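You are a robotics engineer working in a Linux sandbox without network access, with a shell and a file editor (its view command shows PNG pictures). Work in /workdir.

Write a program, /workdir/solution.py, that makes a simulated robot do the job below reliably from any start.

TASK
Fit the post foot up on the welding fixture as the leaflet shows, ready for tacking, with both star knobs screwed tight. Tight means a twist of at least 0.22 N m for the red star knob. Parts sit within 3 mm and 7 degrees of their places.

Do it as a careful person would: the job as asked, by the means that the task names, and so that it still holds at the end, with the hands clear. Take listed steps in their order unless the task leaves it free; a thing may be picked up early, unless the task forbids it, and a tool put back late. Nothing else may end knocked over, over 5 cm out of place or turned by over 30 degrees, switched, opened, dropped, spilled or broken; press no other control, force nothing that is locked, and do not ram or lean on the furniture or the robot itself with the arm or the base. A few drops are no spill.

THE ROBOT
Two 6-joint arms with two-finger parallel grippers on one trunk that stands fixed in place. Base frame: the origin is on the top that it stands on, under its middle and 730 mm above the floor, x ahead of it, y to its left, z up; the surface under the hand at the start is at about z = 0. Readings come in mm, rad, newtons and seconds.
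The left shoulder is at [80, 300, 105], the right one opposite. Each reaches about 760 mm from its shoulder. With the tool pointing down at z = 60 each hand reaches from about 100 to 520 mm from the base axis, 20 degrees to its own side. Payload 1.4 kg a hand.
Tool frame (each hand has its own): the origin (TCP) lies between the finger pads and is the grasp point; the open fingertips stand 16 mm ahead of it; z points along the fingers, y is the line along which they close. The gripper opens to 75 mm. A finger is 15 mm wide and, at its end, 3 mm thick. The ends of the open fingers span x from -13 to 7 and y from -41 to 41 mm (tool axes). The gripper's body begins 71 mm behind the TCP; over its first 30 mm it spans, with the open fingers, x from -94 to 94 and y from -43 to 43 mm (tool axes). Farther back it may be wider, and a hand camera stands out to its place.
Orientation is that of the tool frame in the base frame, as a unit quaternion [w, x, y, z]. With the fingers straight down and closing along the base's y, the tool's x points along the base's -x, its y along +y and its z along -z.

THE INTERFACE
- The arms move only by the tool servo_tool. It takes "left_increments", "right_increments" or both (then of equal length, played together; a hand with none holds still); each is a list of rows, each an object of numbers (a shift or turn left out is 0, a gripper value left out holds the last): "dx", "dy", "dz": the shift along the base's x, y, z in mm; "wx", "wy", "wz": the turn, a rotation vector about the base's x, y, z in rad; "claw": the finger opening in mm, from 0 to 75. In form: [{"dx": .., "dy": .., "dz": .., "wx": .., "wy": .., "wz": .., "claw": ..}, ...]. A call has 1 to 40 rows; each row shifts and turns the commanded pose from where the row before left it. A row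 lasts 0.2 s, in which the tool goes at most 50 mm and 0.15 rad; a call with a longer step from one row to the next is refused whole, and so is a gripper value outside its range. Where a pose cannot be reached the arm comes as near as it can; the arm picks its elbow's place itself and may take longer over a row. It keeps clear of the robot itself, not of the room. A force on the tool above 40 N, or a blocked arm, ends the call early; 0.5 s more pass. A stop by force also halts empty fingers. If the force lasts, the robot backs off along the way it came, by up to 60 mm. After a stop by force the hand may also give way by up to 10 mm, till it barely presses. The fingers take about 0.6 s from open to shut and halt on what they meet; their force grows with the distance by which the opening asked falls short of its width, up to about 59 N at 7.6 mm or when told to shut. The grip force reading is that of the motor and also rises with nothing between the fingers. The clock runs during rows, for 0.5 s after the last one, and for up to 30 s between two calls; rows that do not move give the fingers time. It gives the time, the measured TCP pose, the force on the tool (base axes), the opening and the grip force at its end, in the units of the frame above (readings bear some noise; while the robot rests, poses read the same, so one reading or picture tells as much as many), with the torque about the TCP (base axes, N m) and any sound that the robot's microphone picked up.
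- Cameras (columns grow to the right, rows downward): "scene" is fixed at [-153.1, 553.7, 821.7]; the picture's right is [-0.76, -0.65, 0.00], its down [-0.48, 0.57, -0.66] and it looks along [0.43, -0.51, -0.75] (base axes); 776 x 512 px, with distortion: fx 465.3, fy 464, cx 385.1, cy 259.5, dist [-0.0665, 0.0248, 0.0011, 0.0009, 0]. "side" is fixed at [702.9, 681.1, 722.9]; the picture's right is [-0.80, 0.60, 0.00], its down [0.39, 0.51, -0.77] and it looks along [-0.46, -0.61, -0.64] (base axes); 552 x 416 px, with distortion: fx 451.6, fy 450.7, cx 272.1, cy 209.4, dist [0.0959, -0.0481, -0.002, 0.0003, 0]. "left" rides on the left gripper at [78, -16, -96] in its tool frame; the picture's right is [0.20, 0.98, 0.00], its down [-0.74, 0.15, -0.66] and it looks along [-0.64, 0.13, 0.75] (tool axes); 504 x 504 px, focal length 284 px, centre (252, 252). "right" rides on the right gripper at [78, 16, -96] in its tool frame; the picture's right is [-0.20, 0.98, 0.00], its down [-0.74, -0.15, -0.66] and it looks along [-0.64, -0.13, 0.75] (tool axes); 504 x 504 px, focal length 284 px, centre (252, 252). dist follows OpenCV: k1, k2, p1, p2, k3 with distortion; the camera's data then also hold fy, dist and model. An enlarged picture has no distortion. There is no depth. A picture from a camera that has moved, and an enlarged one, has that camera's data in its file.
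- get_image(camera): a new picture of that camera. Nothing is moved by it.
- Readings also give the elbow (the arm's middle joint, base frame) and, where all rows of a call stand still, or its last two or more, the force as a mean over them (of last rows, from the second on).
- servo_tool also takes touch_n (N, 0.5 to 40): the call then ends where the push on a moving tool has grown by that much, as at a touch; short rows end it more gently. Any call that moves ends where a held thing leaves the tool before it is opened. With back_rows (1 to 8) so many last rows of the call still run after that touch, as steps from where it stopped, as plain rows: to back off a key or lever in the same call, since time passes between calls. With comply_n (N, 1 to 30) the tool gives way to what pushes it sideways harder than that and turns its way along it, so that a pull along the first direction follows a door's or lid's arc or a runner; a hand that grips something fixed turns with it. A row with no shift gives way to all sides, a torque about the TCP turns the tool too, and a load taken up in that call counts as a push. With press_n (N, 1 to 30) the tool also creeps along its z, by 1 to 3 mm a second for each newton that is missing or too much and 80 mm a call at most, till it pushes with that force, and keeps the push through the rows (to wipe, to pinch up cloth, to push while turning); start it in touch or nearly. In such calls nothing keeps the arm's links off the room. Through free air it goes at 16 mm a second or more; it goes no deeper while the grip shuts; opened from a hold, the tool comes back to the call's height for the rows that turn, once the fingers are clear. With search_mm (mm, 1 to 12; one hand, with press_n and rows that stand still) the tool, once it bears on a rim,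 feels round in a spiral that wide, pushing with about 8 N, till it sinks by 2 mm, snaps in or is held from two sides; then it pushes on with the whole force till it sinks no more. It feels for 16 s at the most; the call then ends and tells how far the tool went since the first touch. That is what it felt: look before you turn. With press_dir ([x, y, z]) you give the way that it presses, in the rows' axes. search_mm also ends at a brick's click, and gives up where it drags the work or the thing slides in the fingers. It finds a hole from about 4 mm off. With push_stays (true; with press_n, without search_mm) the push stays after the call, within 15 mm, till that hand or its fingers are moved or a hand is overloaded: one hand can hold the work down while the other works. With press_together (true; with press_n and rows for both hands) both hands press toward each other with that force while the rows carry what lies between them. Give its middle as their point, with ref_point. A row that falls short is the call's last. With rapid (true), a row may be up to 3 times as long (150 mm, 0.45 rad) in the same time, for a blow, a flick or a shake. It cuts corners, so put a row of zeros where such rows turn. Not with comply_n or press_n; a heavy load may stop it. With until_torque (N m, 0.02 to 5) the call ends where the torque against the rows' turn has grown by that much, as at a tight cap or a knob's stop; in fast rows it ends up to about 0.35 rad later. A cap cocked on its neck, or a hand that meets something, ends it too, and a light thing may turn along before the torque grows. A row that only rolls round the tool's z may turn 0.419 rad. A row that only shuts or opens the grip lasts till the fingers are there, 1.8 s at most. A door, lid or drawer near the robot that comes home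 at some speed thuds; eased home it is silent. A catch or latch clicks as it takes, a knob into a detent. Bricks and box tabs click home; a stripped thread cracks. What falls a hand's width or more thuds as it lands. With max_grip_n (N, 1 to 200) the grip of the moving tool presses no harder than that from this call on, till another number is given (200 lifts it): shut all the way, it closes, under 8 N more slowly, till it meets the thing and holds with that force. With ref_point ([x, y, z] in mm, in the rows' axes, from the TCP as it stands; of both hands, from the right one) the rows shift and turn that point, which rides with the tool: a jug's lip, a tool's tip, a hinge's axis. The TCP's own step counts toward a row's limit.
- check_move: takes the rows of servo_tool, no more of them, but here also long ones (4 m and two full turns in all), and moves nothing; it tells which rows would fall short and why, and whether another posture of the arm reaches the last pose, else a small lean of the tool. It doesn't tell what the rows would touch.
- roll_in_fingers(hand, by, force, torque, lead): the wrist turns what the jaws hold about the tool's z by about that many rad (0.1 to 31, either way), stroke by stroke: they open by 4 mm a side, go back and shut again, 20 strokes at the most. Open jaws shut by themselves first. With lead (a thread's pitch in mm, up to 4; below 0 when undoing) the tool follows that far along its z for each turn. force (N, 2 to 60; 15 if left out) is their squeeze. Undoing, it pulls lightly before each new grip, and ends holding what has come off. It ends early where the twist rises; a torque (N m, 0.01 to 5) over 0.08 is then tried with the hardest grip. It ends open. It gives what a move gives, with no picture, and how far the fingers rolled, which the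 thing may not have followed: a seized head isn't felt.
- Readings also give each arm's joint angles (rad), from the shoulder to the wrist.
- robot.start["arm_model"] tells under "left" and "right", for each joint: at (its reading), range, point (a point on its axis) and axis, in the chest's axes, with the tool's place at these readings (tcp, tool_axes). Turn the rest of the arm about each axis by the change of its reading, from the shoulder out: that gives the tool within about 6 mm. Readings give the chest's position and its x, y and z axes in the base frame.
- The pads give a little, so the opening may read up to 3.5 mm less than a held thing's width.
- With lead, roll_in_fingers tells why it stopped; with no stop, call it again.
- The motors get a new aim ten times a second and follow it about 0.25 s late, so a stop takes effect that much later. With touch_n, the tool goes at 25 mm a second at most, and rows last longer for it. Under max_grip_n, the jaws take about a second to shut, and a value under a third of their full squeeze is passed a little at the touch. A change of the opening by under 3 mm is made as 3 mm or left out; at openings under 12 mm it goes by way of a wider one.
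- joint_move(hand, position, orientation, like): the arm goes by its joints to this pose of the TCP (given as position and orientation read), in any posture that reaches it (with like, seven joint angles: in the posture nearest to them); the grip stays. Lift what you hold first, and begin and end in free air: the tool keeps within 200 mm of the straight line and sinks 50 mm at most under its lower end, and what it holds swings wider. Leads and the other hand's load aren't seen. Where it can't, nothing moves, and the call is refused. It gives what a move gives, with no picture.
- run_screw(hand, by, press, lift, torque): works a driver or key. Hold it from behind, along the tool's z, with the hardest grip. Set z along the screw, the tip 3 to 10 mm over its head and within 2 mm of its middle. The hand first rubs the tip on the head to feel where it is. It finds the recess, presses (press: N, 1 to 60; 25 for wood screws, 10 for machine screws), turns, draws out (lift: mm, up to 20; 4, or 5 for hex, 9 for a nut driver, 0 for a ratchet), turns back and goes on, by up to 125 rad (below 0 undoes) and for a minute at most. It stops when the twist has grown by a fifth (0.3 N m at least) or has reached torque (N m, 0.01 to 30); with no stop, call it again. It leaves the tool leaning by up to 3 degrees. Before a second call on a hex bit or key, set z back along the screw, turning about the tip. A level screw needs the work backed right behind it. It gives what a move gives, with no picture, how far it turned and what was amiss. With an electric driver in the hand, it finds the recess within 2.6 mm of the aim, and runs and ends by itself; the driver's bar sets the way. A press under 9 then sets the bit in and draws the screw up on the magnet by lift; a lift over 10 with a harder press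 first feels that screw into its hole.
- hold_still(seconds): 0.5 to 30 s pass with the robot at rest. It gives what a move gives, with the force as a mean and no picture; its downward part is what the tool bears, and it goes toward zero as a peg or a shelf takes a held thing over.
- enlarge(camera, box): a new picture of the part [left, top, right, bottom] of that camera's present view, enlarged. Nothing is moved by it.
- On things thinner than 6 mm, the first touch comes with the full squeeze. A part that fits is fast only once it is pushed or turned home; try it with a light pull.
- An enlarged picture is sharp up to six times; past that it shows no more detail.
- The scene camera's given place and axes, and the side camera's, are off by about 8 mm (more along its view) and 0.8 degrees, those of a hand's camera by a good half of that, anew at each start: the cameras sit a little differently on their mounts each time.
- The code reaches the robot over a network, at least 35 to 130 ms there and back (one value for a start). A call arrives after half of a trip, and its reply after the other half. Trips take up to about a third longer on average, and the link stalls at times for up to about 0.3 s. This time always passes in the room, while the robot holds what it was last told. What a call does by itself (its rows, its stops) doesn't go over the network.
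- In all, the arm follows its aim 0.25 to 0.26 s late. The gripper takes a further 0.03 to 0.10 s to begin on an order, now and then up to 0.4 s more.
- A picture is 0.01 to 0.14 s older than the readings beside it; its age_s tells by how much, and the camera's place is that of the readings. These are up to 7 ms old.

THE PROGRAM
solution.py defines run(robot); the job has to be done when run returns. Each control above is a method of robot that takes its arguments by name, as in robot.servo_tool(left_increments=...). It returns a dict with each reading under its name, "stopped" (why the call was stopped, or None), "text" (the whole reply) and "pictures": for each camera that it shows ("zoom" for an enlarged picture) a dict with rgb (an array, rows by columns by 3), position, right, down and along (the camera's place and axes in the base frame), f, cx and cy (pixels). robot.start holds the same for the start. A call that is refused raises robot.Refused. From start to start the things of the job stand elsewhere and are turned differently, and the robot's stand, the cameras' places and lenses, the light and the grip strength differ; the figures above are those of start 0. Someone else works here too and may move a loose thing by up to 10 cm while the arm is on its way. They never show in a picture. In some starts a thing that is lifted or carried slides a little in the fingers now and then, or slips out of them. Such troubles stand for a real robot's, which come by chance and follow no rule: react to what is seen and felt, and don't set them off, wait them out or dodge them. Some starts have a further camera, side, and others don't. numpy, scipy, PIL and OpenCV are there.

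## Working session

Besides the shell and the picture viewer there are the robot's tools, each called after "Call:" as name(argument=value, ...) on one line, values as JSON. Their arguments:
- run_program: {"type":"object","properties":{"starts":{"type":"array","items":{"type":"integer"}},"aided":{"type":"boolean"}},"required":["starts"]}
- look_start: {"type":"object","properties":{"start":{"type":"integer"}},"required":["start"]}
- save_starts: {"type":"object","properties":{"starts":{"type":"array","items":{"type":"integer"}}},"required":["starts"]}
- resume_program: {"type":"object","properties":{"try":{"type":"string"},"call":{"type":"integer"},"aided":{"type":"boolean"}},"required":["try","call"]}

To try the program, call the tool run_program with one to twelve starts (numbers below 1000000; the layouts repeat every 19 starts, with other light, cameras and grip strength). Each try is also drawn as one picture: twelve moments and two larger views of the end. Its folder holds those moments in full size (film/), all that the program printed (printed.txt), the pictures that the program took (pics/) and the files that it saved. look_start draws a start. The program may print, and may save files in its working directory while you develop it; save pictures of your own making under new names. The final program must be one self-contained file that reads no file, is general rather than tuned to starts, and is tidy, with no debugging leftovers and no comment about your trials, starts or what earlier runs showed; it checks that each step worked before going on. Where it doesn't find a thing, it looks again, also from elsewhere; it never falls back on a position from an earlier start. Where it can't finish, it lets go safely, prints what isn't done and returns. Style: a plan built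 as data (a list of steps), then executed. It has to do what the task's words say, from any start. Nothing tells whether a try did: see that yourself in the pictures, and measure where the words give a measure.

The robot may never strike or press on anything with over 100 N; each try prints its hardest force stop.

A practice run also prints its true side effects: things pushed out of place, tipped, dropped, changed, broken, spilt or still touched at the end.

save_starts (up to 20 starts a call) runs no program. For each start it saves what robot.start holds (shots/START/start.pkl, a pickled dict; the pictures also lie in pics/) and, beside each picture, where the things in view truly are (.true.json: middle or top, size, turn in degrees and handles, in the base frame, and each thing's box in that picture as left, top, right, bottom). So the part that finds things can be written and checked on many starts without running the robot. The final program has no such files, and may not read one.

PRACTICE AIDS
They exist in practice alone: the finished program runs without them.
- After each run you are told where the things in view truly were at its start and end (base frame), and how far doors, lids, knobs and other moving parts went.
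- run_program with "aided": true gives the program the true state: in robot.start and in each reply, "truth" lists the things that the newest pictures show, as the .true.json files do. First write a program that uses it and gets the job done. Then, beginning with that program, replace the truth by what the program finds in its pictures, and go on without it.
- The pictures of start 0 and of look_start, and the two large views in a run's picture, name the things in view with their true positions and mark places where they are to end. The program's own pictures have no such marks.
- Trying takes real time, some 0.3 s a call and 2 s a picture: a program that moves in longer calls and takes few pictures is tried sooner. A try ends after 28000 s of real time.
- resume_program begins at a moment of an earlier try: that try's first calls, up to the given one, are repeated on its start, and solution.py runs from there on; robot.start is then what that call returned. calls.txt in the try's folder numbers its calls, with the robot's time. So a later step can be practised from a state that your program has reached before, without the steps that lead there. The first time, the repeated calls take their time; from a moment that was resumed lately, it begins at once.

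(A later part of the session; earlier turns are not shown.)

```bash
cd /workdir && cat src/j_plan.py src/k_steps.py src/m_main.py
```

```text
# ---------------------------------------------------------------- choosing grasps and moves

PAD = np.array([(x, 0, z) for z in range(-11, 14, 2) for x in range(5, -12, -2) if x > -6.5 - (14 - z) * .85], float)
GAP, LIFT, BACK_OFF = 5., 22., 85.
PARKING_COST, PASSING_COST = 4., 9.
Move = collections.namedtuple("Move", "cost action arm tool grasp width more", defaults=[None] * 4)
SKEWS = np.array([shift(z=9) @ turn(EX, angle) @ shift(z=-9) for angle in (-24, -12, 12, 24)])


def hand_distance(hand, opening, points):
    """How far points in the tool's frame are from the hand."""
    camera = np.linalg.norm(points - apply(MOUNTS[hand], (0, 0, -12)), axis=-1) - 24
    return np.min([fingers_shape(round(opening)).distance(points), body_shape(round(opening)).distance(points), camera], 0)


@functools.lru_cache(None)
def grasps(kind):
    """The ways to hold a part: tool poses in its frame, the widths gripped, and costs that rise as the pads bear less."""
    table = []
    for axis, width, points in kind.grips:
        sides = (1,) if len(kind.symmetries) > 1 and not axis[2] else (1, -1)
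        for point, side, angle, depth in itertools.product(points, sides, range(0, 360, 10), (16.5, 13, 10, 6, 1)):
            z = rot(axis * angle * DEG) @ (EX if axis[2] else -EZ)
            G = pose(point - depth * z, np.array([cross(axis * side, z), axis * side, z]).T)
            bearing = PAD[np.all([kind.shape.distance(apply(G, PAD + EY * s * (width / 2 - 1.2))) < 0 for s in (1, -1)], 0)]
            if len(bearing) >= 9 and hand_distance("left", width + 2 * GAP, apply(inv(G), kind.skin[::3])).min() > 3:
                leverage = norm(apply(G, bearing.mean(0)) - kind.shape.middle)
                table.append((G, width, 14 / len(bearing) + 2 / bearing.std(0).max() + leverage / 60 + 2 * (depth > 14)
                              + 1.5 * (kind.round and width < 12)))
    return tuple(np.array(column) for column in zip(*table))


class Holds:
    """Ways for one arm to hold a part, each with the cost of its moves so far and the first one's tool pose and grasp."""

    def __init__(self, arm, kind, G, width, cost, first=None):
        keep = np.isfinite(cost)
        self.arm, self.kind, self.G, self.width, self.cost = arm, kind, G[keep], width[keep], cost[keep]
        self.first, self.least = None if first is None else first[keep], cost.min(initial=np.inf)

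    def dearer(self, extra, first=None):
        return Holds(self.arm, self.kind, self.G, self.width, self.cost + extra, self.first if first is None else first)

    def through(self, T, rise, relief, watched=False, skew=SAME):
        """Those of them with which the part can be at the pose T, and that much above it."""
        arm, held = self.arm, self.kind.symmetries[:, None] @ self.G
        tools = T @ held @ skew
        q, high = arm.solve(tools), arm.solve(shift(z=rise + 20) @ tools)
        tilt = np.arccos(np.clip(-tools[..., 2, 2], -1, 1))
        costs = np.where(tilt < 1.75, arm.strain(q, arm.solve(shift(z=rise) @ tools)) + tilt ** 2, np.inf)
        costs += (5 if watched else 1.5) * np.maximum(.55 + tools[..., 2, :3] @ arm.mount[:3, 2], 0)
        others = arm.other.rods(arm.other.refuges(relief)[-1])
        for width in np.unique(self.width):
            chosen = np.isfinite(costs) & (self.width == width)
            if chosen.any():
                room = arm.room(q[chosen], width + 2 * GAP, relief, others)
                above = np.nan_to_num(np.minimum(*arm.clearance(high[chosen], width + 2 * GAP, others)), nan=99)
                costs[chosen] += np.array([np.inf, 1.2, .3, 0])[room * (above > 4)]
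        best, each = costs.argmin(0), np.arange(len(self.G))
        return self.dearer(costs[best, each], np.stack([tools, held], 2)[best, each] if self.first is None else None)

    def move(self, action):
        if not len(self.G):
            return Move(np.inf, action, self.arm)
        best = self.cost.argmin()
        return Move(self.least, action, self.arm, *self.first[best], self.width[best])


def parkings(kind, world, relief):
    """Free places between the arms to put a part down, with the depth to which it goes in."""
    F = world.fixture
    slots = [(F @ step.place, step.depth) for step in PLAN if step.kind is kind and kind in (GUSSET, CHEEK, WEB)]
    places = [(T, depth) for T, depth in slots if relief.ground(T[:3, 3]) < T[2, 3] + 2]
    if kind in (BAR, POST, PIN):
        spots = [shift(x, y) @ turn(EZ, yaw) for y in range(-150, 151, 30) for x, yaw in
                 (((-60, 90), (60, 90), (-30, 0)) if kind is BAR else ((-60, 0), (60, 0)))]
        spots = [(F @ T, 13., DECK) for T in spots if np.abs(apply(T, kind.shape.corners)[:, 1]).max() < 165]
    else:
        rests = kind.rests[:2 if kind is GUSSET else 1]
        spots = [(shift(x, y) @ turn(EZ, yaw) @ rest, 0., 0.) for x in range(130, 470, 35) for y in range(-120, 121, 40)
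                 for rest in rests for yaw in range(0, 360 // (len(kind.symmetries) if rest[2, 2] > .9 else 1), 45)]
    for T, depth, level in sorted(spots, key=lambda spot: max(norm(spot[0][:3, 3] - shoulder(hand)) for hand in SIDE)):
        outline = (apply(T, kind.skin)[:, None] + np.c_[circle(6, sides=4), np.zeros(4)]).reshape(-1, 3)
        if relief.height(outline).max() < level + 6 and len(places) < (8 if kind.round else 32):
            places.append((T, depth))
    return places


MEETINGS = np.array([pose((x, 0, z), from_quaternion(q)) for x, z in ((250, 230), (330, 230), (290, 290))
                     for q in unit(np.random.default_rng(2).normal(size=(1200, 4)))])


def hands_apart(giver, A, giver_width, taker, B, taker_width):
    """How far two hands at the poses A and B stay from each other as they come and go."""
    least = np.inf
    for out_a, out_b in ((0, 0), (0, 18), (18, 0), (0, 45), (45, 0)):
        relative = inv(A @ shift(z=-out_a)) @ B @ shift(z=-out_b)
        for one, width, two, width_two, T in ((giver, giver_width, taker, taker_width, relative),
                                              (taker, taker_width, giver, giver_width, inv(relative))):
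            points = apply(T, hand_points(two.hand, round(width_two + GAP))[0][::2])
            least = min(least, hand_distance(one.hand, width + GAP, points).min() - GAP / 2)
            if least < 2:
                return least
    return least


def passing(givers, takers, relief, action):
    """The best way to pass the part in the air from one of the givers' holds to one of the takers'."""
    giver, taker, kind = givers.arm, takers.arm, givers.kind
    best, dice = Move(np.inf, action, giver), np.random.default_rng(3)
    if not len(givers.G) or not len(takers.G):
        return best
    a, b, s = (dice.integers(len(table), size=6000) for table in (givers.G, takers.G, kind.symmetries))
    a, b, s = np.unique([a, b, s], axis=1)
    A, B = givers.G[a], kind.symmetries[s] @ takers.G[b]
    costs = givers.cost[a] + takers.cost[b] + PASSING_COST
    pads = np.linalg.norm(apply(A, [(0, 0, 8)]) - apply(B, [(0, 0, 8)]), axis=2)[:, 0]
    awkward = 2 * np.maximum(dot(A[:, :3, 2], B[:, :3, 2]) + .3, 0) + np.maximum(24 - pads, 0) / 4
    tried, places = 0, MEETINGS @ pose(-kind.shape.middle)
    for i in np.argsort(costs + awkward + dice.uniform(0, 1, len(a)))[:1200]:
        widths = givers.width[a[i]], takers.width[b[i]]
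        apart = hands_apart(giver, A[i], widths[0], taker, B[i], widths[1])
        if apart < 2:
            continue
        hands = (giver, places @ A[i], widths[0]), (taker, places @ B[i], widths[1])
        postures = [(arm.solve(tools), arm.solve(tools @ shift(z=-BACK_OFF))) for arm, tools, _ in hands]
        total = costs[i] + 6 / min(apart, 12) + giver.strain(*postures[0]) + taker.strain(*postures[1])
        total += sum(1.5 * np.maximum(tools[:, :3, 2] @ [0, SIDE[arm.hand], .7] + .6, 0) for arm, tools, _ in hands)
        for m in np.argsort(total)[:3]:
            if total[m] < best.cost and all(arm.room(np.array([q[m] for q in own]), width + 2 * GAP, relief,
                                                     arm.other.rods(others[0][m])[:4]).min() == 3
                                            for (arm, _, width), own, others in zip(hands, postures, postures[::-1])):
                first = (hands[0][1][m], A[i]) if givers.first is None else givers.first[a[i]]
                best = Move(total[m], action, giver, *first, widths[0], (B[i], widths[1]))
        tried += 1
        if tried > 60:
            break
    return best


def dragging(arms, world, thing):
    """The best way to draw a part into the open by its top."""
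    shape, relief, best = thing.shape, world.relief(thing), Move(np.inf, "drag", arms[0])
    column, skin = thing.middle + np.outer(np.arange(50, -5, -.5), EZ), apply(thing.T, thing.kind.skin)
    crest = column[np.argmax(shape.distance(apply(inv(thing.T), column)) < 0)]
    tools = pose(crest) @ np.concatenate([yaws(18) @ turn(EY, tilt) for tilt in (0, -20, -40)]) @ DOWN @ shift(z=-14)
    ring = thing.middle + np.c_[circle(shape.radius + 12), np.zeros(24)]
    for way, arm in itertools.product(np.c_[np.r_[circle(25, sides=12), circle(50, sides=12)], np.zeros(24)], arms):
        swept = skin + np.linspace(.3 * way, way, 8)[:, None]
        if np.mean(relief.ground(swept) > swept[..., 2] + 3) > .003:
            continue
        ends = [arm.solve(pose(offset) @ tools) for offset in (0 * way, way / 2, way, LIFT * EZ)]
        costs = arm.strain(*ends) + 2 * (1 + tools[:, 2, 2]) + norm(way) / 50 + 12 * np.mean(relief.ground(ring + way) > skin[:, 2].min() + 3)
        for i in np.argsort(costs)[:6]:
            if costs[i] < best.cost and arm.room(np.array([q[i] for q in ends]), 0, relief).all():
                best = Move(costs[i], "drag", arm, tools[i], more=way)
    return best


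def next_move(arms, world, thing, goal, depth, straight, failures=0):
    """The first move on the cheapest way to get a part to its goal: at once, by putting it down for a new
    grasp, or by passing it from hand to hand. A straight grasp at the goal is one along the part's axis."""
    kind, holder, relief = thing.kind, thing.holder, world.relief(thing)
    G, width, cost = grasps(kind)
    every = [Holds(arm, kind, G, width, cost + np.random.default_rng(failures).uniform(0, max(failures - 1, 0), len(G))) for arm in arms]

    def finishing(holds):
        if straight:
            rolls = np.mean(slack(holds.arm.solve(goal @ shift(z=30) @ DOWN @ yaws(72))) > .06)
            holds = holds.dearer(np.where((holds.G[:, 2, 2] > -.995) | (rolls < .25), np.inf, 40 * max(.6 - rolls, 0)))
        return holds.through(goal, depth + 8, relief, True)

    def cheapest(moves):
        return min(moves, key=lambda move: move.cost)

    def action(name):
        return name if holder else "pick"

    if holder:
        starts = [Holds(holder, kind, holder.meant[None], np.array([holder.width]), np.zeros(1))]
    else:
        starts = [holds.through(thing.T, max(LIFT, thing.depth + 6), relief) for holds in every]
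        if not any(len(holds.G) for holds in starts) and failures % 2:
            starts = [holds.through(thing.T, LIFT, relief, skew=skew).dearer(6 * abs(skew[1, 2])) for holds in every for skew in SKEWS]
    best = cheapest(finishing(holds).move(action("seat")) for holds in starts)
    if best.cost < min(holds.least for holds in starts) + PARKING_COST + 2:
        return best
    ends, stops = [finishing(holds) for holds in every], []
    for T, sunk_in in parkings(kind, world, relief):
        arrive = cheapest(holds.through(T, sunk_in + 8, relief, True).move(action("park")) for holds in starts)
        leave = min(holds.through(T, LIFT, relief).least for holds in ends)
        stops.append((arrive._replace(more=sunk_in), leave, T, sunk_in))
        best = cheapest([best, stops[-1][0]._replace(cost=arrive.cost + leave + PARKING_COST)])
    if best.cost < min(holds.least for holds in starts) + min(holds.least for holds in ends) + PASSING_COST:
        return best
    best = cheapest([best] + [passing(givers, takers, relief, action("hand_over"))
                              for givers in starts for takers in ends if takers.arm is not givers.arm])
    if np.isfinite(best.cost):
        return best
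    for _, leave, T, sunk_in in sorted(stops, key=lambda stop: stop[1])[:2]:
        for givers in starts:
            takers = every[arms.index(givers.arm.other)].through(T, sunk_in + 8, relief, True).dearer(leave + PARKING_COST)
            best = cheapest([best, passing(givers, takers, relief, action("hand_over"))])
    for arrive, _, T, _ in sorted(stops, key=lambda stop: stop[0].cost)[:4]:
        for holds, takers in zip(every, ends[::-1]):
            onward = passing(holds.through(T, LIFT, relief), takers, relief, "pick")
            best = cheapest([best, arrive._replace(cost=arrive.cost + PARKING_COST + onward.cost)])
    return best


# ---------------------------------------------------------------- the plan

class Step:
    """A part's place on the fixture, how far it slides down into it, the kinds of parts that guide it there,
    and the twist to which it is screwed."""

    def __init__(self, kind, x, y, z, yaw=0, depth=13., guides=(), twist=0.):
        self.kind, self.place = kind, shift(x, y, z) @ turn(EZ, yaw)
        self.depth, self.guides, self.twist = depth, guides, twist
        self.name = f"the {kind.name} at ({x}, {y})"


PLAN = [
    Step(BAR, 0, 30, 0), Step(BAR, 0, -30, 0),
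    Step(POST, 0, 120, 0), Step(POST, 0, -120, 0),
    Step(PIN, 0, 60, 0), Step(PIN, 0, -60, 0),
    Step(SOLE, 0, 0, 14, depth=18.),
    Step(STRAP, 0, 90, 22, depth=20.), Step(STRAP, 0, -90, 22, yaw=180, depth=20.),
    Step(KNOB, 0, 90, 34, depth=8., twist=.42), Step(KNOB, 0, -90, 34, depth=8., twist=.42),
    Step(GUSSET, 0, 35, 22, yaw=180, depth=7., guides=(SOLE,)), Step(GUSSET, 0, -35, 22, depth=7., guides=(SOLE,)),
    Step(CHEEK, 15, 0, 22, depth=7., guides=(SOLE,)), Step(CHEEK, -15, 0, 22, depth=7., guides=(SOLE,)),
    Step(WEB, 0, 17, 22, yaw=90, depth=50., guides=(CHEEK,)), Step(WEB, 0, -17, 22, yaw=90, depth=50., guides=(CHEEK,)),
    Step(CROWN, 0, 0, 72, depth=9., guides=(WEB,)),
    Step(PIPE, 0, 0, 22, depth=56., guides=(CROWN,)),
]


def run(robot):
    world = World()
    arms = [Arm(robot, hand, world) for hand in SIDE]
    arms[0].other, arms[1].other = arms[1], arms[0]
    survey = Survey(arms, world)
    fitter = Fitter(arms, world, survey)
    to_do = list(PLAN)
    try:
        survey.explore()
        while to_do:
            fitter.carry_out(to_do[0])
            to_do.pop(0)
    except Trouble as trouble:
        print(f"Stopped, for {trouble}. Not fitted:", "; ".join(step.name for step in to_do))
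    for withdraw in [fitter.free_hands] + [arm.withdraw for arm in arms]:
        try:
            withdraw()
        except Trouble as trouble:
            print(f"The hands could not be drawn back, for {trouble}.")
```

```bash
cd /workdir && cat src/l_work.py
```

```text
# ---------------------------------------------------------------- handling the parts

ENTERED, PLAY, PATIENCE = .5, 1., 12
PRESS = 8.
PITCH, LOBE, WIDE, GRIP_HEIGHT = 1.25, 60, 52, 21.5


class Fitter:
    """Carries out the steps: takes parts up, brings them to their places and checks each move."""

    def __init__(self, arms, world, survey):
        self.arms, self.world, self.survey = arms, world, survey

    def fitted(self):
        return [thing for thing in self.world.things if thing.step]

    def goal(self, step):
        """The step's place, moved half as far as the parts that guide it are off theirs, so that their play does not add up."""
        F = self.world.fixture
        goal = F @ step.place
        guides = [thing for thing in self.fitted() if thing.kind in step.guides]
        if not guides:
            return goal
        marks = apply(goal, box(-15, 15, -15, 15) @ np.eye(2, 3)) + EZ * step.depth
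        moved = np.mean([apply(thing.T @ inv(nearest_like(thing.kind, F @ thing.step.place, thing.T)), marks) for thing in guides], 0)
        was, now = ((points - points.mean(0)) @ [1, 1j, 0] for points in (marks, moved))
        return nudge(goal, np.r_[(moved - marks).mean(0)[:2], 0, 0, 0, np.angle(now @ was.conj())] / 2)

    def at_goal(self, thing, step):
        return norm((thing.T - self.goal(step))[:2, 3]) < 8

    def on_stud(self, thing):
        """Whether the thing is a knob that stands on one of the studs, where the thread may hold it."""
        return thing.T[2, 2] > .98 and any(
            norm(off[:2]) < 5 and off[2] < step.depth + 4 for step in PLAN if step.twist and step.kind is thing.kind
            for off in [gap(self.world.fixture @ step.place, thing.T)])

    # -------- looking

    def bearings(self, view, without):
        """Put the camera where the fixture and what stands on it show it to be; the motion that undoes this."""
        world, F = self.world, self.world.fixture
        fitted = [thing for thing in self.fitted() if thing is not without]
        group = LANDMARKS + [(thing.shape, inv(F) @ thing.T) for thing in fitted]
        A = lever(F[:3, 3] - view.eye)
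        fit = locate(world.unveil([view], *world.cell[:2], *fitted), group, F, A @ spread(1.2, .3) @ A.T)
        drift = fit.T @ inv(F) if fit.share > .4 else SAME
        view.T = inv(drift) @ view.T
        note("bear", round(fit.share, 2), round(fit.length))
        return drift

    def feel(self, arm):
        """Check by the opening that the fingers still hold their load."""
        if not self.holds(arm):
            raise Trouble(f"the {arm.load.name} is not in the {arm.hand} hand")

    def see_load(self, arm, views, drift=SAME, widely=False):
        """Measure how the load lies in the fingers: near where it was felt, unless it has plainly slid."""
        thing, tool = arm.load, inv(drift) @ arm.tool()
        T, axes, spin = tool @ inv(arm.grasp), tool[:3, :3], 15 if thing.kind is KNOB else .8
        self.world.unveil(views, thing)
        fit = settle_on(views, thing.kind, T, spread([1.2, .5, 1.2], [.7, 1, spin], axes))
        wide = settle_on(views, thing.kind, T, spread([4, .7, 4], [1.5, 9, spin + 1], axes), 5)
        note("narrow/wide", round(fit.share, 2), round(wide.share, 2))
        if wide.share > fit.share + (.02 if widely else .3 if thing.kind is BAR else .12):
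            fit = wide
        note("load", round(fit.share, 2), round(fit.length), fmt(gap(inv(arm.grasp), inv(tool) @ fit.T)))
        keep(views, [(thing.shape, fit.T)])
        if fit.share < .3:
            raise Trouble(f"the {thing.name} does not show in the {arm.hand} hand")
        arm.grasp = inv(fit.T) @ tool
        thing.T = arm.tool() @ inv(arm.grasp)

    def see_free(self, arm, thing, relief):
        """Measure from above how a free part lies; whether that is about as it was thought to."""
        kind, view = thing.kind, arm.look(thing.middle, 2 * thing.shape.radius + 60)

        def worth(fit):
            wrong_way_up = kind is BAR and abs(fit.T[2, 2]) > .9 and pegs_up(view, fit.T) != (fit.T[2, 2] < 0)
            return fit.share + .08 * math.log(fit.length + 1) + .06 * (fit is fits[0]) - .3 * wrong_way_up

        self.world.unveil([view], thing)
        expected = settle_on([view], kind, thing.T, spread([2.5, 2.5, .6 if thing.depth else 1], [1.5, 1.5, 4]))
        fits = [fit_free([view], kind, expected, relief)]
        if len(kind.rests) > 1 and not thing.depth:
            fits += [fit for fit in rest_fits(view, kind, thing.middle, relief) if fit.share > .5]
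        fit = max(fits, key=worth)
        T = fit.T if fit is fits[0] else nearest_like(kind, fit.T, thing.T)
        note("seen", round(fit.share, 2), round(fit.length), fmt(gap(thing.T, T)), *(["OTHER", round(fits[0].share, 2)] * (fit is not fits[0])))
        keep([view], [(thing.shape, T)])
        if fit.share < .35:
            raise Trouble(f"the {thing.name} is not where it was")
        off, thing.T = gap(thing.T, T), T
        return norm(off[:3]) < 12 and norm(off[3:]) < 20 * DEG

    def both_views(self, arm, thing):
        """Pictures of a part over the fixture from this hand and from the idle one, and this hand's drift."""
        point, span = thing.middle - 3 * EZ, 2 * thing.shape.radius + 80
        arm.other.watch(apply(thing.T, thing.kind.skin[::len(thing.kind.skin) // 40 + 1]))
        views = [arm.look(point, span), arm.other.look(point, span + 30)]
        drift, _ = [self.bearings(view, thing) for view in views]
        return views, drift

    # -------- moves

    def take(self, arm, thing, T, grasp, width):
        """Shut the fingers on a part at the pose T; they square it up and bring it to their middle."""
        off = gap(inv(grasp), inv(arm.tool()) @ T) @ lever(-inv(grasp)[:3, 3]).T
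        arm.set_claw(0)
        note("grip", round(arm.opening - width, 1), fmt(off))
        if not -5.5 < arm.opening - width < 3 or arm.opening < 1.2:
            arm.set_claw(max(arm.opening, width) + 2 * GAP)
            raise Trouble(f"the {arm.hand} hand missed the {thing.name}")
        arm.load, arm.meant, arm.width, thing.holder = thing, grasp, width, arm
        arm.grasp = grasp @ inv(nudge(SAME, off * [1, 0, 1, 0, 1, 0]))

    def let_go(self, arm):
        thing, arm.load = arm.load, None
        if thing.holder is arm:
            thing.holder = None
        arm.set_claw(max(arm.width + 2 * GAP, 14))

    def pick(self, thing, move, step):
        arm, world = move.arm, self.world
        relative, top = inv(thing.T) @ move.tool, apply(thing.T, thing.shape.corners)[:, 2].max()
        hover = max(top + 14 - apply(move.tool, (0, 0, 14))[2], 24)
        q, relief, others = arm.solve(move.tool[None]), world.relief(thing), arm.other.rods(arm.other.refuges(world.relief())[-1])
        opening = widest(move.width, lambda opening: arm.room(q, opening, relief, others, spare=0)[0] > 1)
        arm.travel(arm.raised(q[0], hover), claw=opening, landing=True)
        if not self.see_free(arm, thing, relief):
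            return
        tool = thing.T @ relative
        way = unit(EZ - tool[:3, 1] * tool[2, 1])
        near = arm.solve(pose(way * 15) @ tool)
        if norm(gap(tool, move.tool)[:2]) > 3:
            arm.glide(arm.raised(near, hover - 15), landing=True)
        if norm(gap(arm.tool(), tool)[:2]) > 4:
            arm.creep(near)
        arm.follow(arm.line(arm.aim, near, 8.) + arm.line(near, arm.solve(tool), 6.), landing=True)
        if norm(arm.miss[:3]) > 2.2:
            arm.glide(arm.solve(tool), landing=True, free=False)
        self.take(arm, thing, thing.T, move.grasp, move.width)
        if not self.on_stud(thing):
            arm.glide(arm.raised(arm.solve(tool), max(LIFT, thing.depth + 6)), 6., landing=thing.kind.mass > .3)
        thing.depth = 0.
        self.feel(arm)

    def probe(self, arm, goal, depth, drift, twist):
        """Dip the load again and again where its hole most likely is; the drift with which it went in, if it did."""
        thing, touches = arm.load, []
        heights = apply(goal, thing.shape.corners)[:, 2]
        foot = thing.shape.corners[heights < heights.min() + .2].mean(0)
        spots = np.dstack(np.meshgrid(*[np.arange(-3, 3.1, .25)] * 2))
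        belief = np.exp(-dot(spots, spots) / 1.) + .06 * np.exp(-dot(spots, spots) / 5.)

        def posture(height):
            return arm.raised(arm.solve(drift @ shift(*spot, depth + min(height, 0)) @ goal @ arm.grasp), max(height, 0))

        def landed():
            return apply(inv(drift) @ thing.T, foot) - apply(goal, foot) - EZ * depth

        for _ in range(5 if twist else 10):
            spot = spots.reshape(-1, 2)[np.argmax(cv2.GaussianBlur(belief, (0, 0), 2.4))]
            level = np.median(touches) if touches else 0
            arm.dip(posture(max(level, 0) + 4), posture(-min(depth + 1, 10)))
            touch = landed()
            if -ENTERED * min(depth, 10) < touch[2] < min(level, 0) - 1 and not twist:
                arm.glide(posture(-min(depth, 10)), landing=True, free=False)
            note("dip", spot, touch.round(1), landed()[2].round(1))
            if self.catches(arm, twist) if twist else landed()[2] < -ENTERED * min(depth, 10):
                felt = landed() * [1, 1, 0]
                return pose(unit(felt) * max(norm(felt) - PLAY, 0)) @ drift
            self.feel(arm)
            arm.allow_for(np.r_[(.75 if norm(touch[:2] - spot) > 2 else .45) * (touch[:2] - spot), 0, 0, 0, 0])
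            belief *= 1 - .85 * np.exp(-(np.linalg.norm(spots - touch[:2], axis=2) / .8) ** 3)
            touches.append(touch[2])

    def press_home(self, arm, goal, depth, drift):
        """Shake the load down to its goal; whether it got there."""
        for beyond in (3, 9) if depth else (1,):
            arm.glide(arm.solve(drift @ shift(z=-beyond) @ goal @ arm.grasp), 5., landing=True, free=False)
            note("down", round((inv(drift) @ arm.load.T)[2, 3] - goal[2, 3], 1), arm.force)
            if (inv(drift) @ arm.load.T)[2, 3] - goal[2, 3] < np.clip(.4 * depth, 3.5, 7.5):
                return True
        return not depth

    def lower(self, arm, goal, depth, twist):
        """Aim the load at the goal by both hands' cameras and feel it into its hole; the hand's drift."""
        thing, drift, felt = arm.load, SAME, arm.grasp

        def posture(height):
            return arm.raised(arm.solve(drift @ shift(z=depth + 4) @ goal @ arm.grasp), height - 4)

        arm.travel(posture(17))
        for attempt in range(4):
            if attempt:
                arm.glide(posture(13), 6.)
            arm.allow_for(arm.dip(posture(17 - 4 * bool(attempt)), posture(10 - 3 * bool(attempt))))
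            self.feel(arm)
            views, drift = self.both_views(arm, thing)
            arm.grasp = felt
            self.see_load(arm, views, drift, widely=attempt % 2)
            if twist:
                self.clear_for_rolling(arm)
            entered = self.probe(arm, goal, depth, drift, twist) if depth else drift
            if entered is not None and (twist or self.press_home(arm, goal, depth, entered)):
                return entered
        arm.glide(posture(17))
        raise Trouble(f"the {thing.name} would not go in")

    def leave(self, arm, goal, depth):
        """Let the load go at its goal, lift the hand and see that it sits there."""
        thing = arm.load
        self.let_go(arm)
        thing.T, thing.depth = goal, depth
        arm.glide(arm.raised(arm.aim, 35), 7.)
        if depth and not self.sits(arm, thing, goal):
            raise Trouble(f"the {thing.name} does not sit in its place")

    def put(self, thing, move, goal, depth):
        goal = nearest_like(thing.kind, goal, move.tool @ inv(move.arm.meant))
        self.lower(move.arm, goal, depth, 0.)
        self.leave(move.arm, goal, depth)

    def fasten(self, thing, move, goal, depth, twist):
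        """Start the knob on its stud, with room to roll the hand forward, and screw it tight."""
        arm, drift = move.arm, SAME
        goal = nearest_like(thing.kind, goal, move.tool @ inv(arm.meant))
        self.clear_for_rolling(arm)
        if not (self.on_stud(thing) and self.catches(arm, twist)):
            first, last = arm.sweep(shift(z=depth) @ goal @ arm.grasp, WIDE)
            drift = self.lower(arm, goal @ turn(EZ, np.clip(LOBE + 15 - last, 0, -first)), depth, twist)
        seat = (drift @ goal)[2, 3]
        self.screw(arm, seat, np.clip(thing.T[2, 3] - seat + 2, 0, depth), twist)
        self.leave(arm, pose(goal[:3, 3], plumb(arm.tool() @ DOWN)[:3, :3]), depth)

    def sits(self, arm, thing, goal):
        """Whether both hands' cameras show the part at the goal; if so, note just where it is."""
        thing.T = goal
        views, _ = self.both_views(arm, thing)
        fit = settle_on(self.world.unveil(views, thing), thing.kind, goal, spread([1, 1, 2], [2, 2, 15 if thing.kind is KNOB else 1.5]))
        crest = shift(z=thing.shape.high[2])
        off = gap(goal @ crest, fit.T @ crest)
        note("sits", round(fit.share, 2), round(fit.length), fmt(off))
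        keep(views, [(thing.shape, fit.T)])
        if fit.share < .4 or norm(off[:2]) > 3 or not -3.5 < off[2] < 2.5 or norm(off[3:5]) > 5 * DEG:
            return False
        if thing.kind is BAR and pegs_up(views[0], fit.T):
            note("PEGS UP")
            return False
        thing.T = settle_on(views, thing.kind, nudge(goal, off * [1, 1, 0, 0, 0, 1]), spread([.5, .5, .03], [.05, .05, 1])).T
        return True

    def clear_for_rolling(self, arm):
        q = arm.solve(plumb(arm.tool()) @ yaws(24))
        arm.other.make_way(q[slack(q) > -.1])

    def catches(self, arm, twist):
        """Give the knob a short turn on its stud, and tell by a light pull whether the thread has taken it."""
        centre = plumb(arm.tool())
        end = min(arm.sweep(centre, arm.width)[1], LOBE)
        stopped = arm.roll(shift(z=-4) @ centre, 0, end, until_torque=twist)
        self.feel(arm)
        arm.trace([shift(z=height) @ (plumb(arm.tool()) if stopped else centre @ turn(EZ, end)) for height in (0, 3, 6, 9)])
        note("pull", round(arm.tool()[2, 3] - centre[2, 3], 1))
        self.feel(arm)
        return arm.tool()[2, 3] < centre[2, 3] + 3.5

    def screw(self, arm, seat, travel, twist):
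        """Run the knob down to the height seat by strokes, then turn it on in small steps until it holds the twist."""
        centre = plumb(arm.tool())
        arm.trace([centre @ shift(z=depth) for depth in (-2, -1, 0)])
        angle, turned, small_steps, tight = 0., 0., 0, 0
        centre[2, 3] = seat + travel + GRIP_HEIGHT
        first, last = arm.sweep(centre, WIDE)
        note("sweep", first, last)

        def rolled(near):
            return near + rotvec((inv(centre @ turn(EZ, near)) @ arm.tool())[:3, :3])[2] / DEG

        while tight < 2:
            if turned * PITCH / 360 > travel + 4 or last - first < LOBE + 10:
                raise Trouble("the knob does not get tight")
            here = centre @ shift(z=min(turned * PITCH / 360, travel))
            if last - angle < (5 if small_steps else 15) or not turned:
                now = rolled(angle)
                angle = now - LOBE * max((now - first) // LOBE, 0)
                arm.set_claw(WIDE)
                arm.roll(here, now, angle, 14, rapid=True)
                arm.set_claw(0)
            if arm.opening < arm.width - 8:
                raise Trouble("the knob has slipped out of the fingers")
            end, stopped = angle + 5 if small_steps else last, None
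            if small_steps:
                arm.roll(here, angle, end)
            else:
                far = turned * PITCH / 360 < travel - 2.5
                stopped = arm.roll(here, angle, end, 14 if far else 7, PITCH, rapid=far, until_torque=twist)
                end = rolled((angle + end) / 2) if stopped else end
            tight = tight + 1 + (arm.twist > 1.25 * twist) if small_steps and arm.twist > twist else 0
            small_steps = 10 if stopped or arm.twist > twist / 2 else max(small_steps - 1, 0)
            turned, angle = turned + max(end - angle, 1), end
            note(f"{turned:.0f}:{arm.twist}/{arm.opening:.0f}", *([(arm.tool()[:3, 3] - here[:3, 3]).round()] if not small_steps else []))

    def seat(self, thing, move, step):
        if step.twist:
            self.fasten(thing, move, self.goal(step), step.depth, step.twist)
        else:
            self.put(thing, move, self.goal(step), step.depth)
        thing.step = step

    def park(self, thing, move, step):
        self.put(thing, move, move.tool @ inv(move.arm.meant), move.more)

    def drag(self, thing, move, step):
        """Press the shut fingers on a part, draw it into the open and look for it there."""
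        arm, pressed = move.arm, shift(z=-PRESS) @ move.tool
        arm.set_claw(0)
        arm.travel(arm.raised(arm.solve(move.tool), 25), landing=True)
        arm.trace([shift(z=height) @ pressed for height in np.linspace(25 + PRESS, 0, 9)]
                  + [pose(way) @ pressed for way in np.linspace(np.zeros(3), move.more, 14)])
        note("dragged", arm.force, (arm.tool()[:3, 3] - move.tool[:3, 3] - move.more).round(1))
        arm.glide(arm.raised(arm.aim, 40), 7.)
        self.world.things.remove(thing)
        self.survey.search(thing.kind, thing.middle + move.more)

    def reach_in(self, taker, thing, grasp):
        """Bring the open fingers round a part that the other hand holds, by looking at it; where it was seen."""
        seen = thing.T
        for distance in (46, 30, 30, 30):
            taker.creep(taker.solve(seen @ grasp @ shift(z=-distance)))
            view = taker.look(thing.middle, 2 * thing.shape.radius + 50)
            fit = settle_on(self.world.unveil([view], thing), thing.kind, seen, spread(1.5, 1.))
            note("other", round(fit.share, 2), fmt(gap(thing.T, fit.T)))
            keep([view], [(thing.shape, fit.T)])
            seen = fit.T if fit.share > .45 else seen
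            if distance < 40:
                taker.creep(taker.solve(seen @ grasp))
                note("at", fmt(gap(seen @ grasp, taker.tool())))
                if norm(gap(seen @ grasp, taker.tool())[:3]) < 3.5:
                    return seen
        raise Blocked(taker, taker.aim, f"cannot get its fingers round the {thing.name}")

    def hand_over(self, thing, move, step):
        giver, taker, (grasp, width) = move.arm, move.arm.other, move.more
        place, back = move.tool @ inv(giver.meant), shift(z=-BACK_OFF)
        opening = widest(width, lambda opening: hands_apart(giver, giver.meant, giver.width, taker, grasp, opening - 2 * GAP) > 3)
        taker.withdraw()
        giver.travel(giver.solve(move.tool @ back))
        taker.travel(taker.solve(place @ grasp @ back), claw=opening)
        giver.settle(giver.solve(move.tool))
        self.feel(giver)
        self.see_load(giver, [giver.look(thing.middle, 2 * thing.shape.radius + 50)])
        try:
            self.take(taker, thing, self.reach_in(taker, thing, grasp), grasp, width)
            self.let_go(giver)
        finally:
            empty = giver if thing.holder is taker else taker
            if empty is taker:
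                taker.set_claw(opening)
            empty.glide(empty.solve(empty.tool(empty.aim) @ back), 7.)
        taker.glide(taker.solve(place @ grasp @ back))
        giver.withdraw()
        self.feel(taker)

    def set_down(self, thing):
        """Lay the load on a free spot of the table: as it would rest there, or else just under the upright hand."""
        arm, kind, relief, spots = thing.holder, thing.kind, self.world.relief(), self.survey.table(35.)
        resting = sorted((rest @ like @ arm.grasp for rest in kind.rests for like in kind.symmetries), key=lambda tool: tool[2, 2])
        held = np.r_[apply(inv(arm.grasp), kind.shape.corners), fingers_shape(round(arm.opening)).corners]
        places = np.array([shift(x, y) @ yaw for x, y, _ in spots[relief.height(spots, 2) < 12] for yaw in yaws(8)])
        for upright in [pose(R=tool[:3, :3]) for tool in resting[:3] if tool[2, 2] < -.5] + [DOWN]:
            tools = places @ shift(z=3 - apply(upright, held)[:, 2].min()) @ upright
            q = arm.solve(tools)
            cost = arm.strain(q, arm.solve(shift(z=LIFT) @ tools)) + np.linalg.norm(tools[:, :2, 3] - (250, 0), axis=1) / 100
            for i in np.argsort(cost)[:100]:
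                if np.isfinite(cost[i]) and arm.room(q[i:i + 1], arm.width + 2 * GAP, relief)[0]:
                    arm.travel(q[i], landing=True)
                    return self.let_go(arm)
        raise Trouble(f"there is no room to put the {thing.name} down")

    def holds(self, arm):
        return -5.5 < arm.opening - arm.width < 3 + 3 * (arm.load.kind is KNOB) and arm.opening > 1.2

    def free_hands(self):
        """Put down what the hands still hold, open them and lift them clear."""
        for arm in self.arms:
            if arm.load and self.holds(arm) and not self.on_stud(arm.load):
                self.set_down(arm.load)
            elif arm.load:
                self.let_go(arm)
            if arm.tool()[2, 3] < 130:
                with contextlib.suppress(Blocked):
                    arm.glide(arm.raised(arm.aim, 50), 7.)

    def recover(self, thing, step, arm):
        """After a trouble: free the hands and find out where the part now is."""
        self.free_hands()
        goal = nearest_like(thing.kind, self.goal(step), thing.T)
        if self.at_goal(thing, step) and not step.twist and self.sits(arm, thing, goal):
            thing.step = step
            return thing
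        self.world.things.remove(thing)
        return self.survey.search(thing.kind, thing.middle)

    def choose(self, step):
        """Of the free parts of the step's kind, the one farthest to its side."""
        side = step.place[1, 3] + step.place[0, 3]
        free = [thing for thing in self.world.things if thing.kind is step.kind and not thing.step]
        return max(free, key=lambda thing: (thing.middle[1] + .1 * thing.middle[0]) * side) if free else self.survey.search(step.kind)

    def carry_out(self, step):
        """Bring a part of the step's kind to its place, trying anew after each trouble."""
        thing, lost, failures, patience, why = None, False, 0, PATIENCE, "no move led to the goal"
        for arm in self.arms:
            arm.barred.clear()
        while not (thing and thing.step):
            if patience < 0:
                raise Trouble(why)
            try:
                if thing not in self.world.things:
                    thing, lost = self.choose(step), False
                if lost:
                    thing, lost = self.recover(thing, step, arm), False
                    continue
                move = next_move(self.arms, self.world, thing, self.goal(step), step.depth, bool(step.twist), failures)
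                if not thing.holder and (not np.isfinite(move.cost) or failures % 4 == 3 and not thing.depth):
                    move = min(move._replace(cost=move.cost + 100), dragging(self.arms, self.world, thing), key=lambda move: move.cost)
                if not np.isfinite(move.cost):
                    raise Trouble(f"there is no way to move the {thing.name}")
                note("\n" + move.action, thing.name, move.arm.hand, round(move.cost, 1))
                arm, patience = move.arm, patience - .2
                getattr(self, move.action)(thing, move, step)
            except (Trouble, ValueError) as trouble:
                note("\nTROUBLE", trouble if isinstance(trouble, Trouble) else __import__("traceback").format_exc()[-500:])
                failures, patience, why = failures + 1, patience - getattr(trouble, "weight", 1), str(trouble)
                blocked = isinstance(trouble, Blocked)
                if blocked:
                    trouble.arm.barred.append(trouble.q)
                if thing and thing.holder:
                    lost = failures % 2 == 0 or not self.holds(thing.holder)
                else:
                    lost = lost or not blocked or bool(thing) and self.at_goal(thing, step)


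def widest(width, fits):
    """The opening with which to go round something of this width: a generous one if it fits."""
    return next((opening for opening in (min(width + 24, 75), min(width + 16, 75)) if fits(opening)), width + 2 * GAP)


def nearest_like(kind, T, near):
    """Of the poses in which the part looks just as at T, the one turned most like the pose near."""
    turns = T @ (yaws(360) if kind.round else kind.symmetries)
    return turns[np.argmax((turns[:, :3, :3] * near[:3, :3]).sum((1, 2)))]
```

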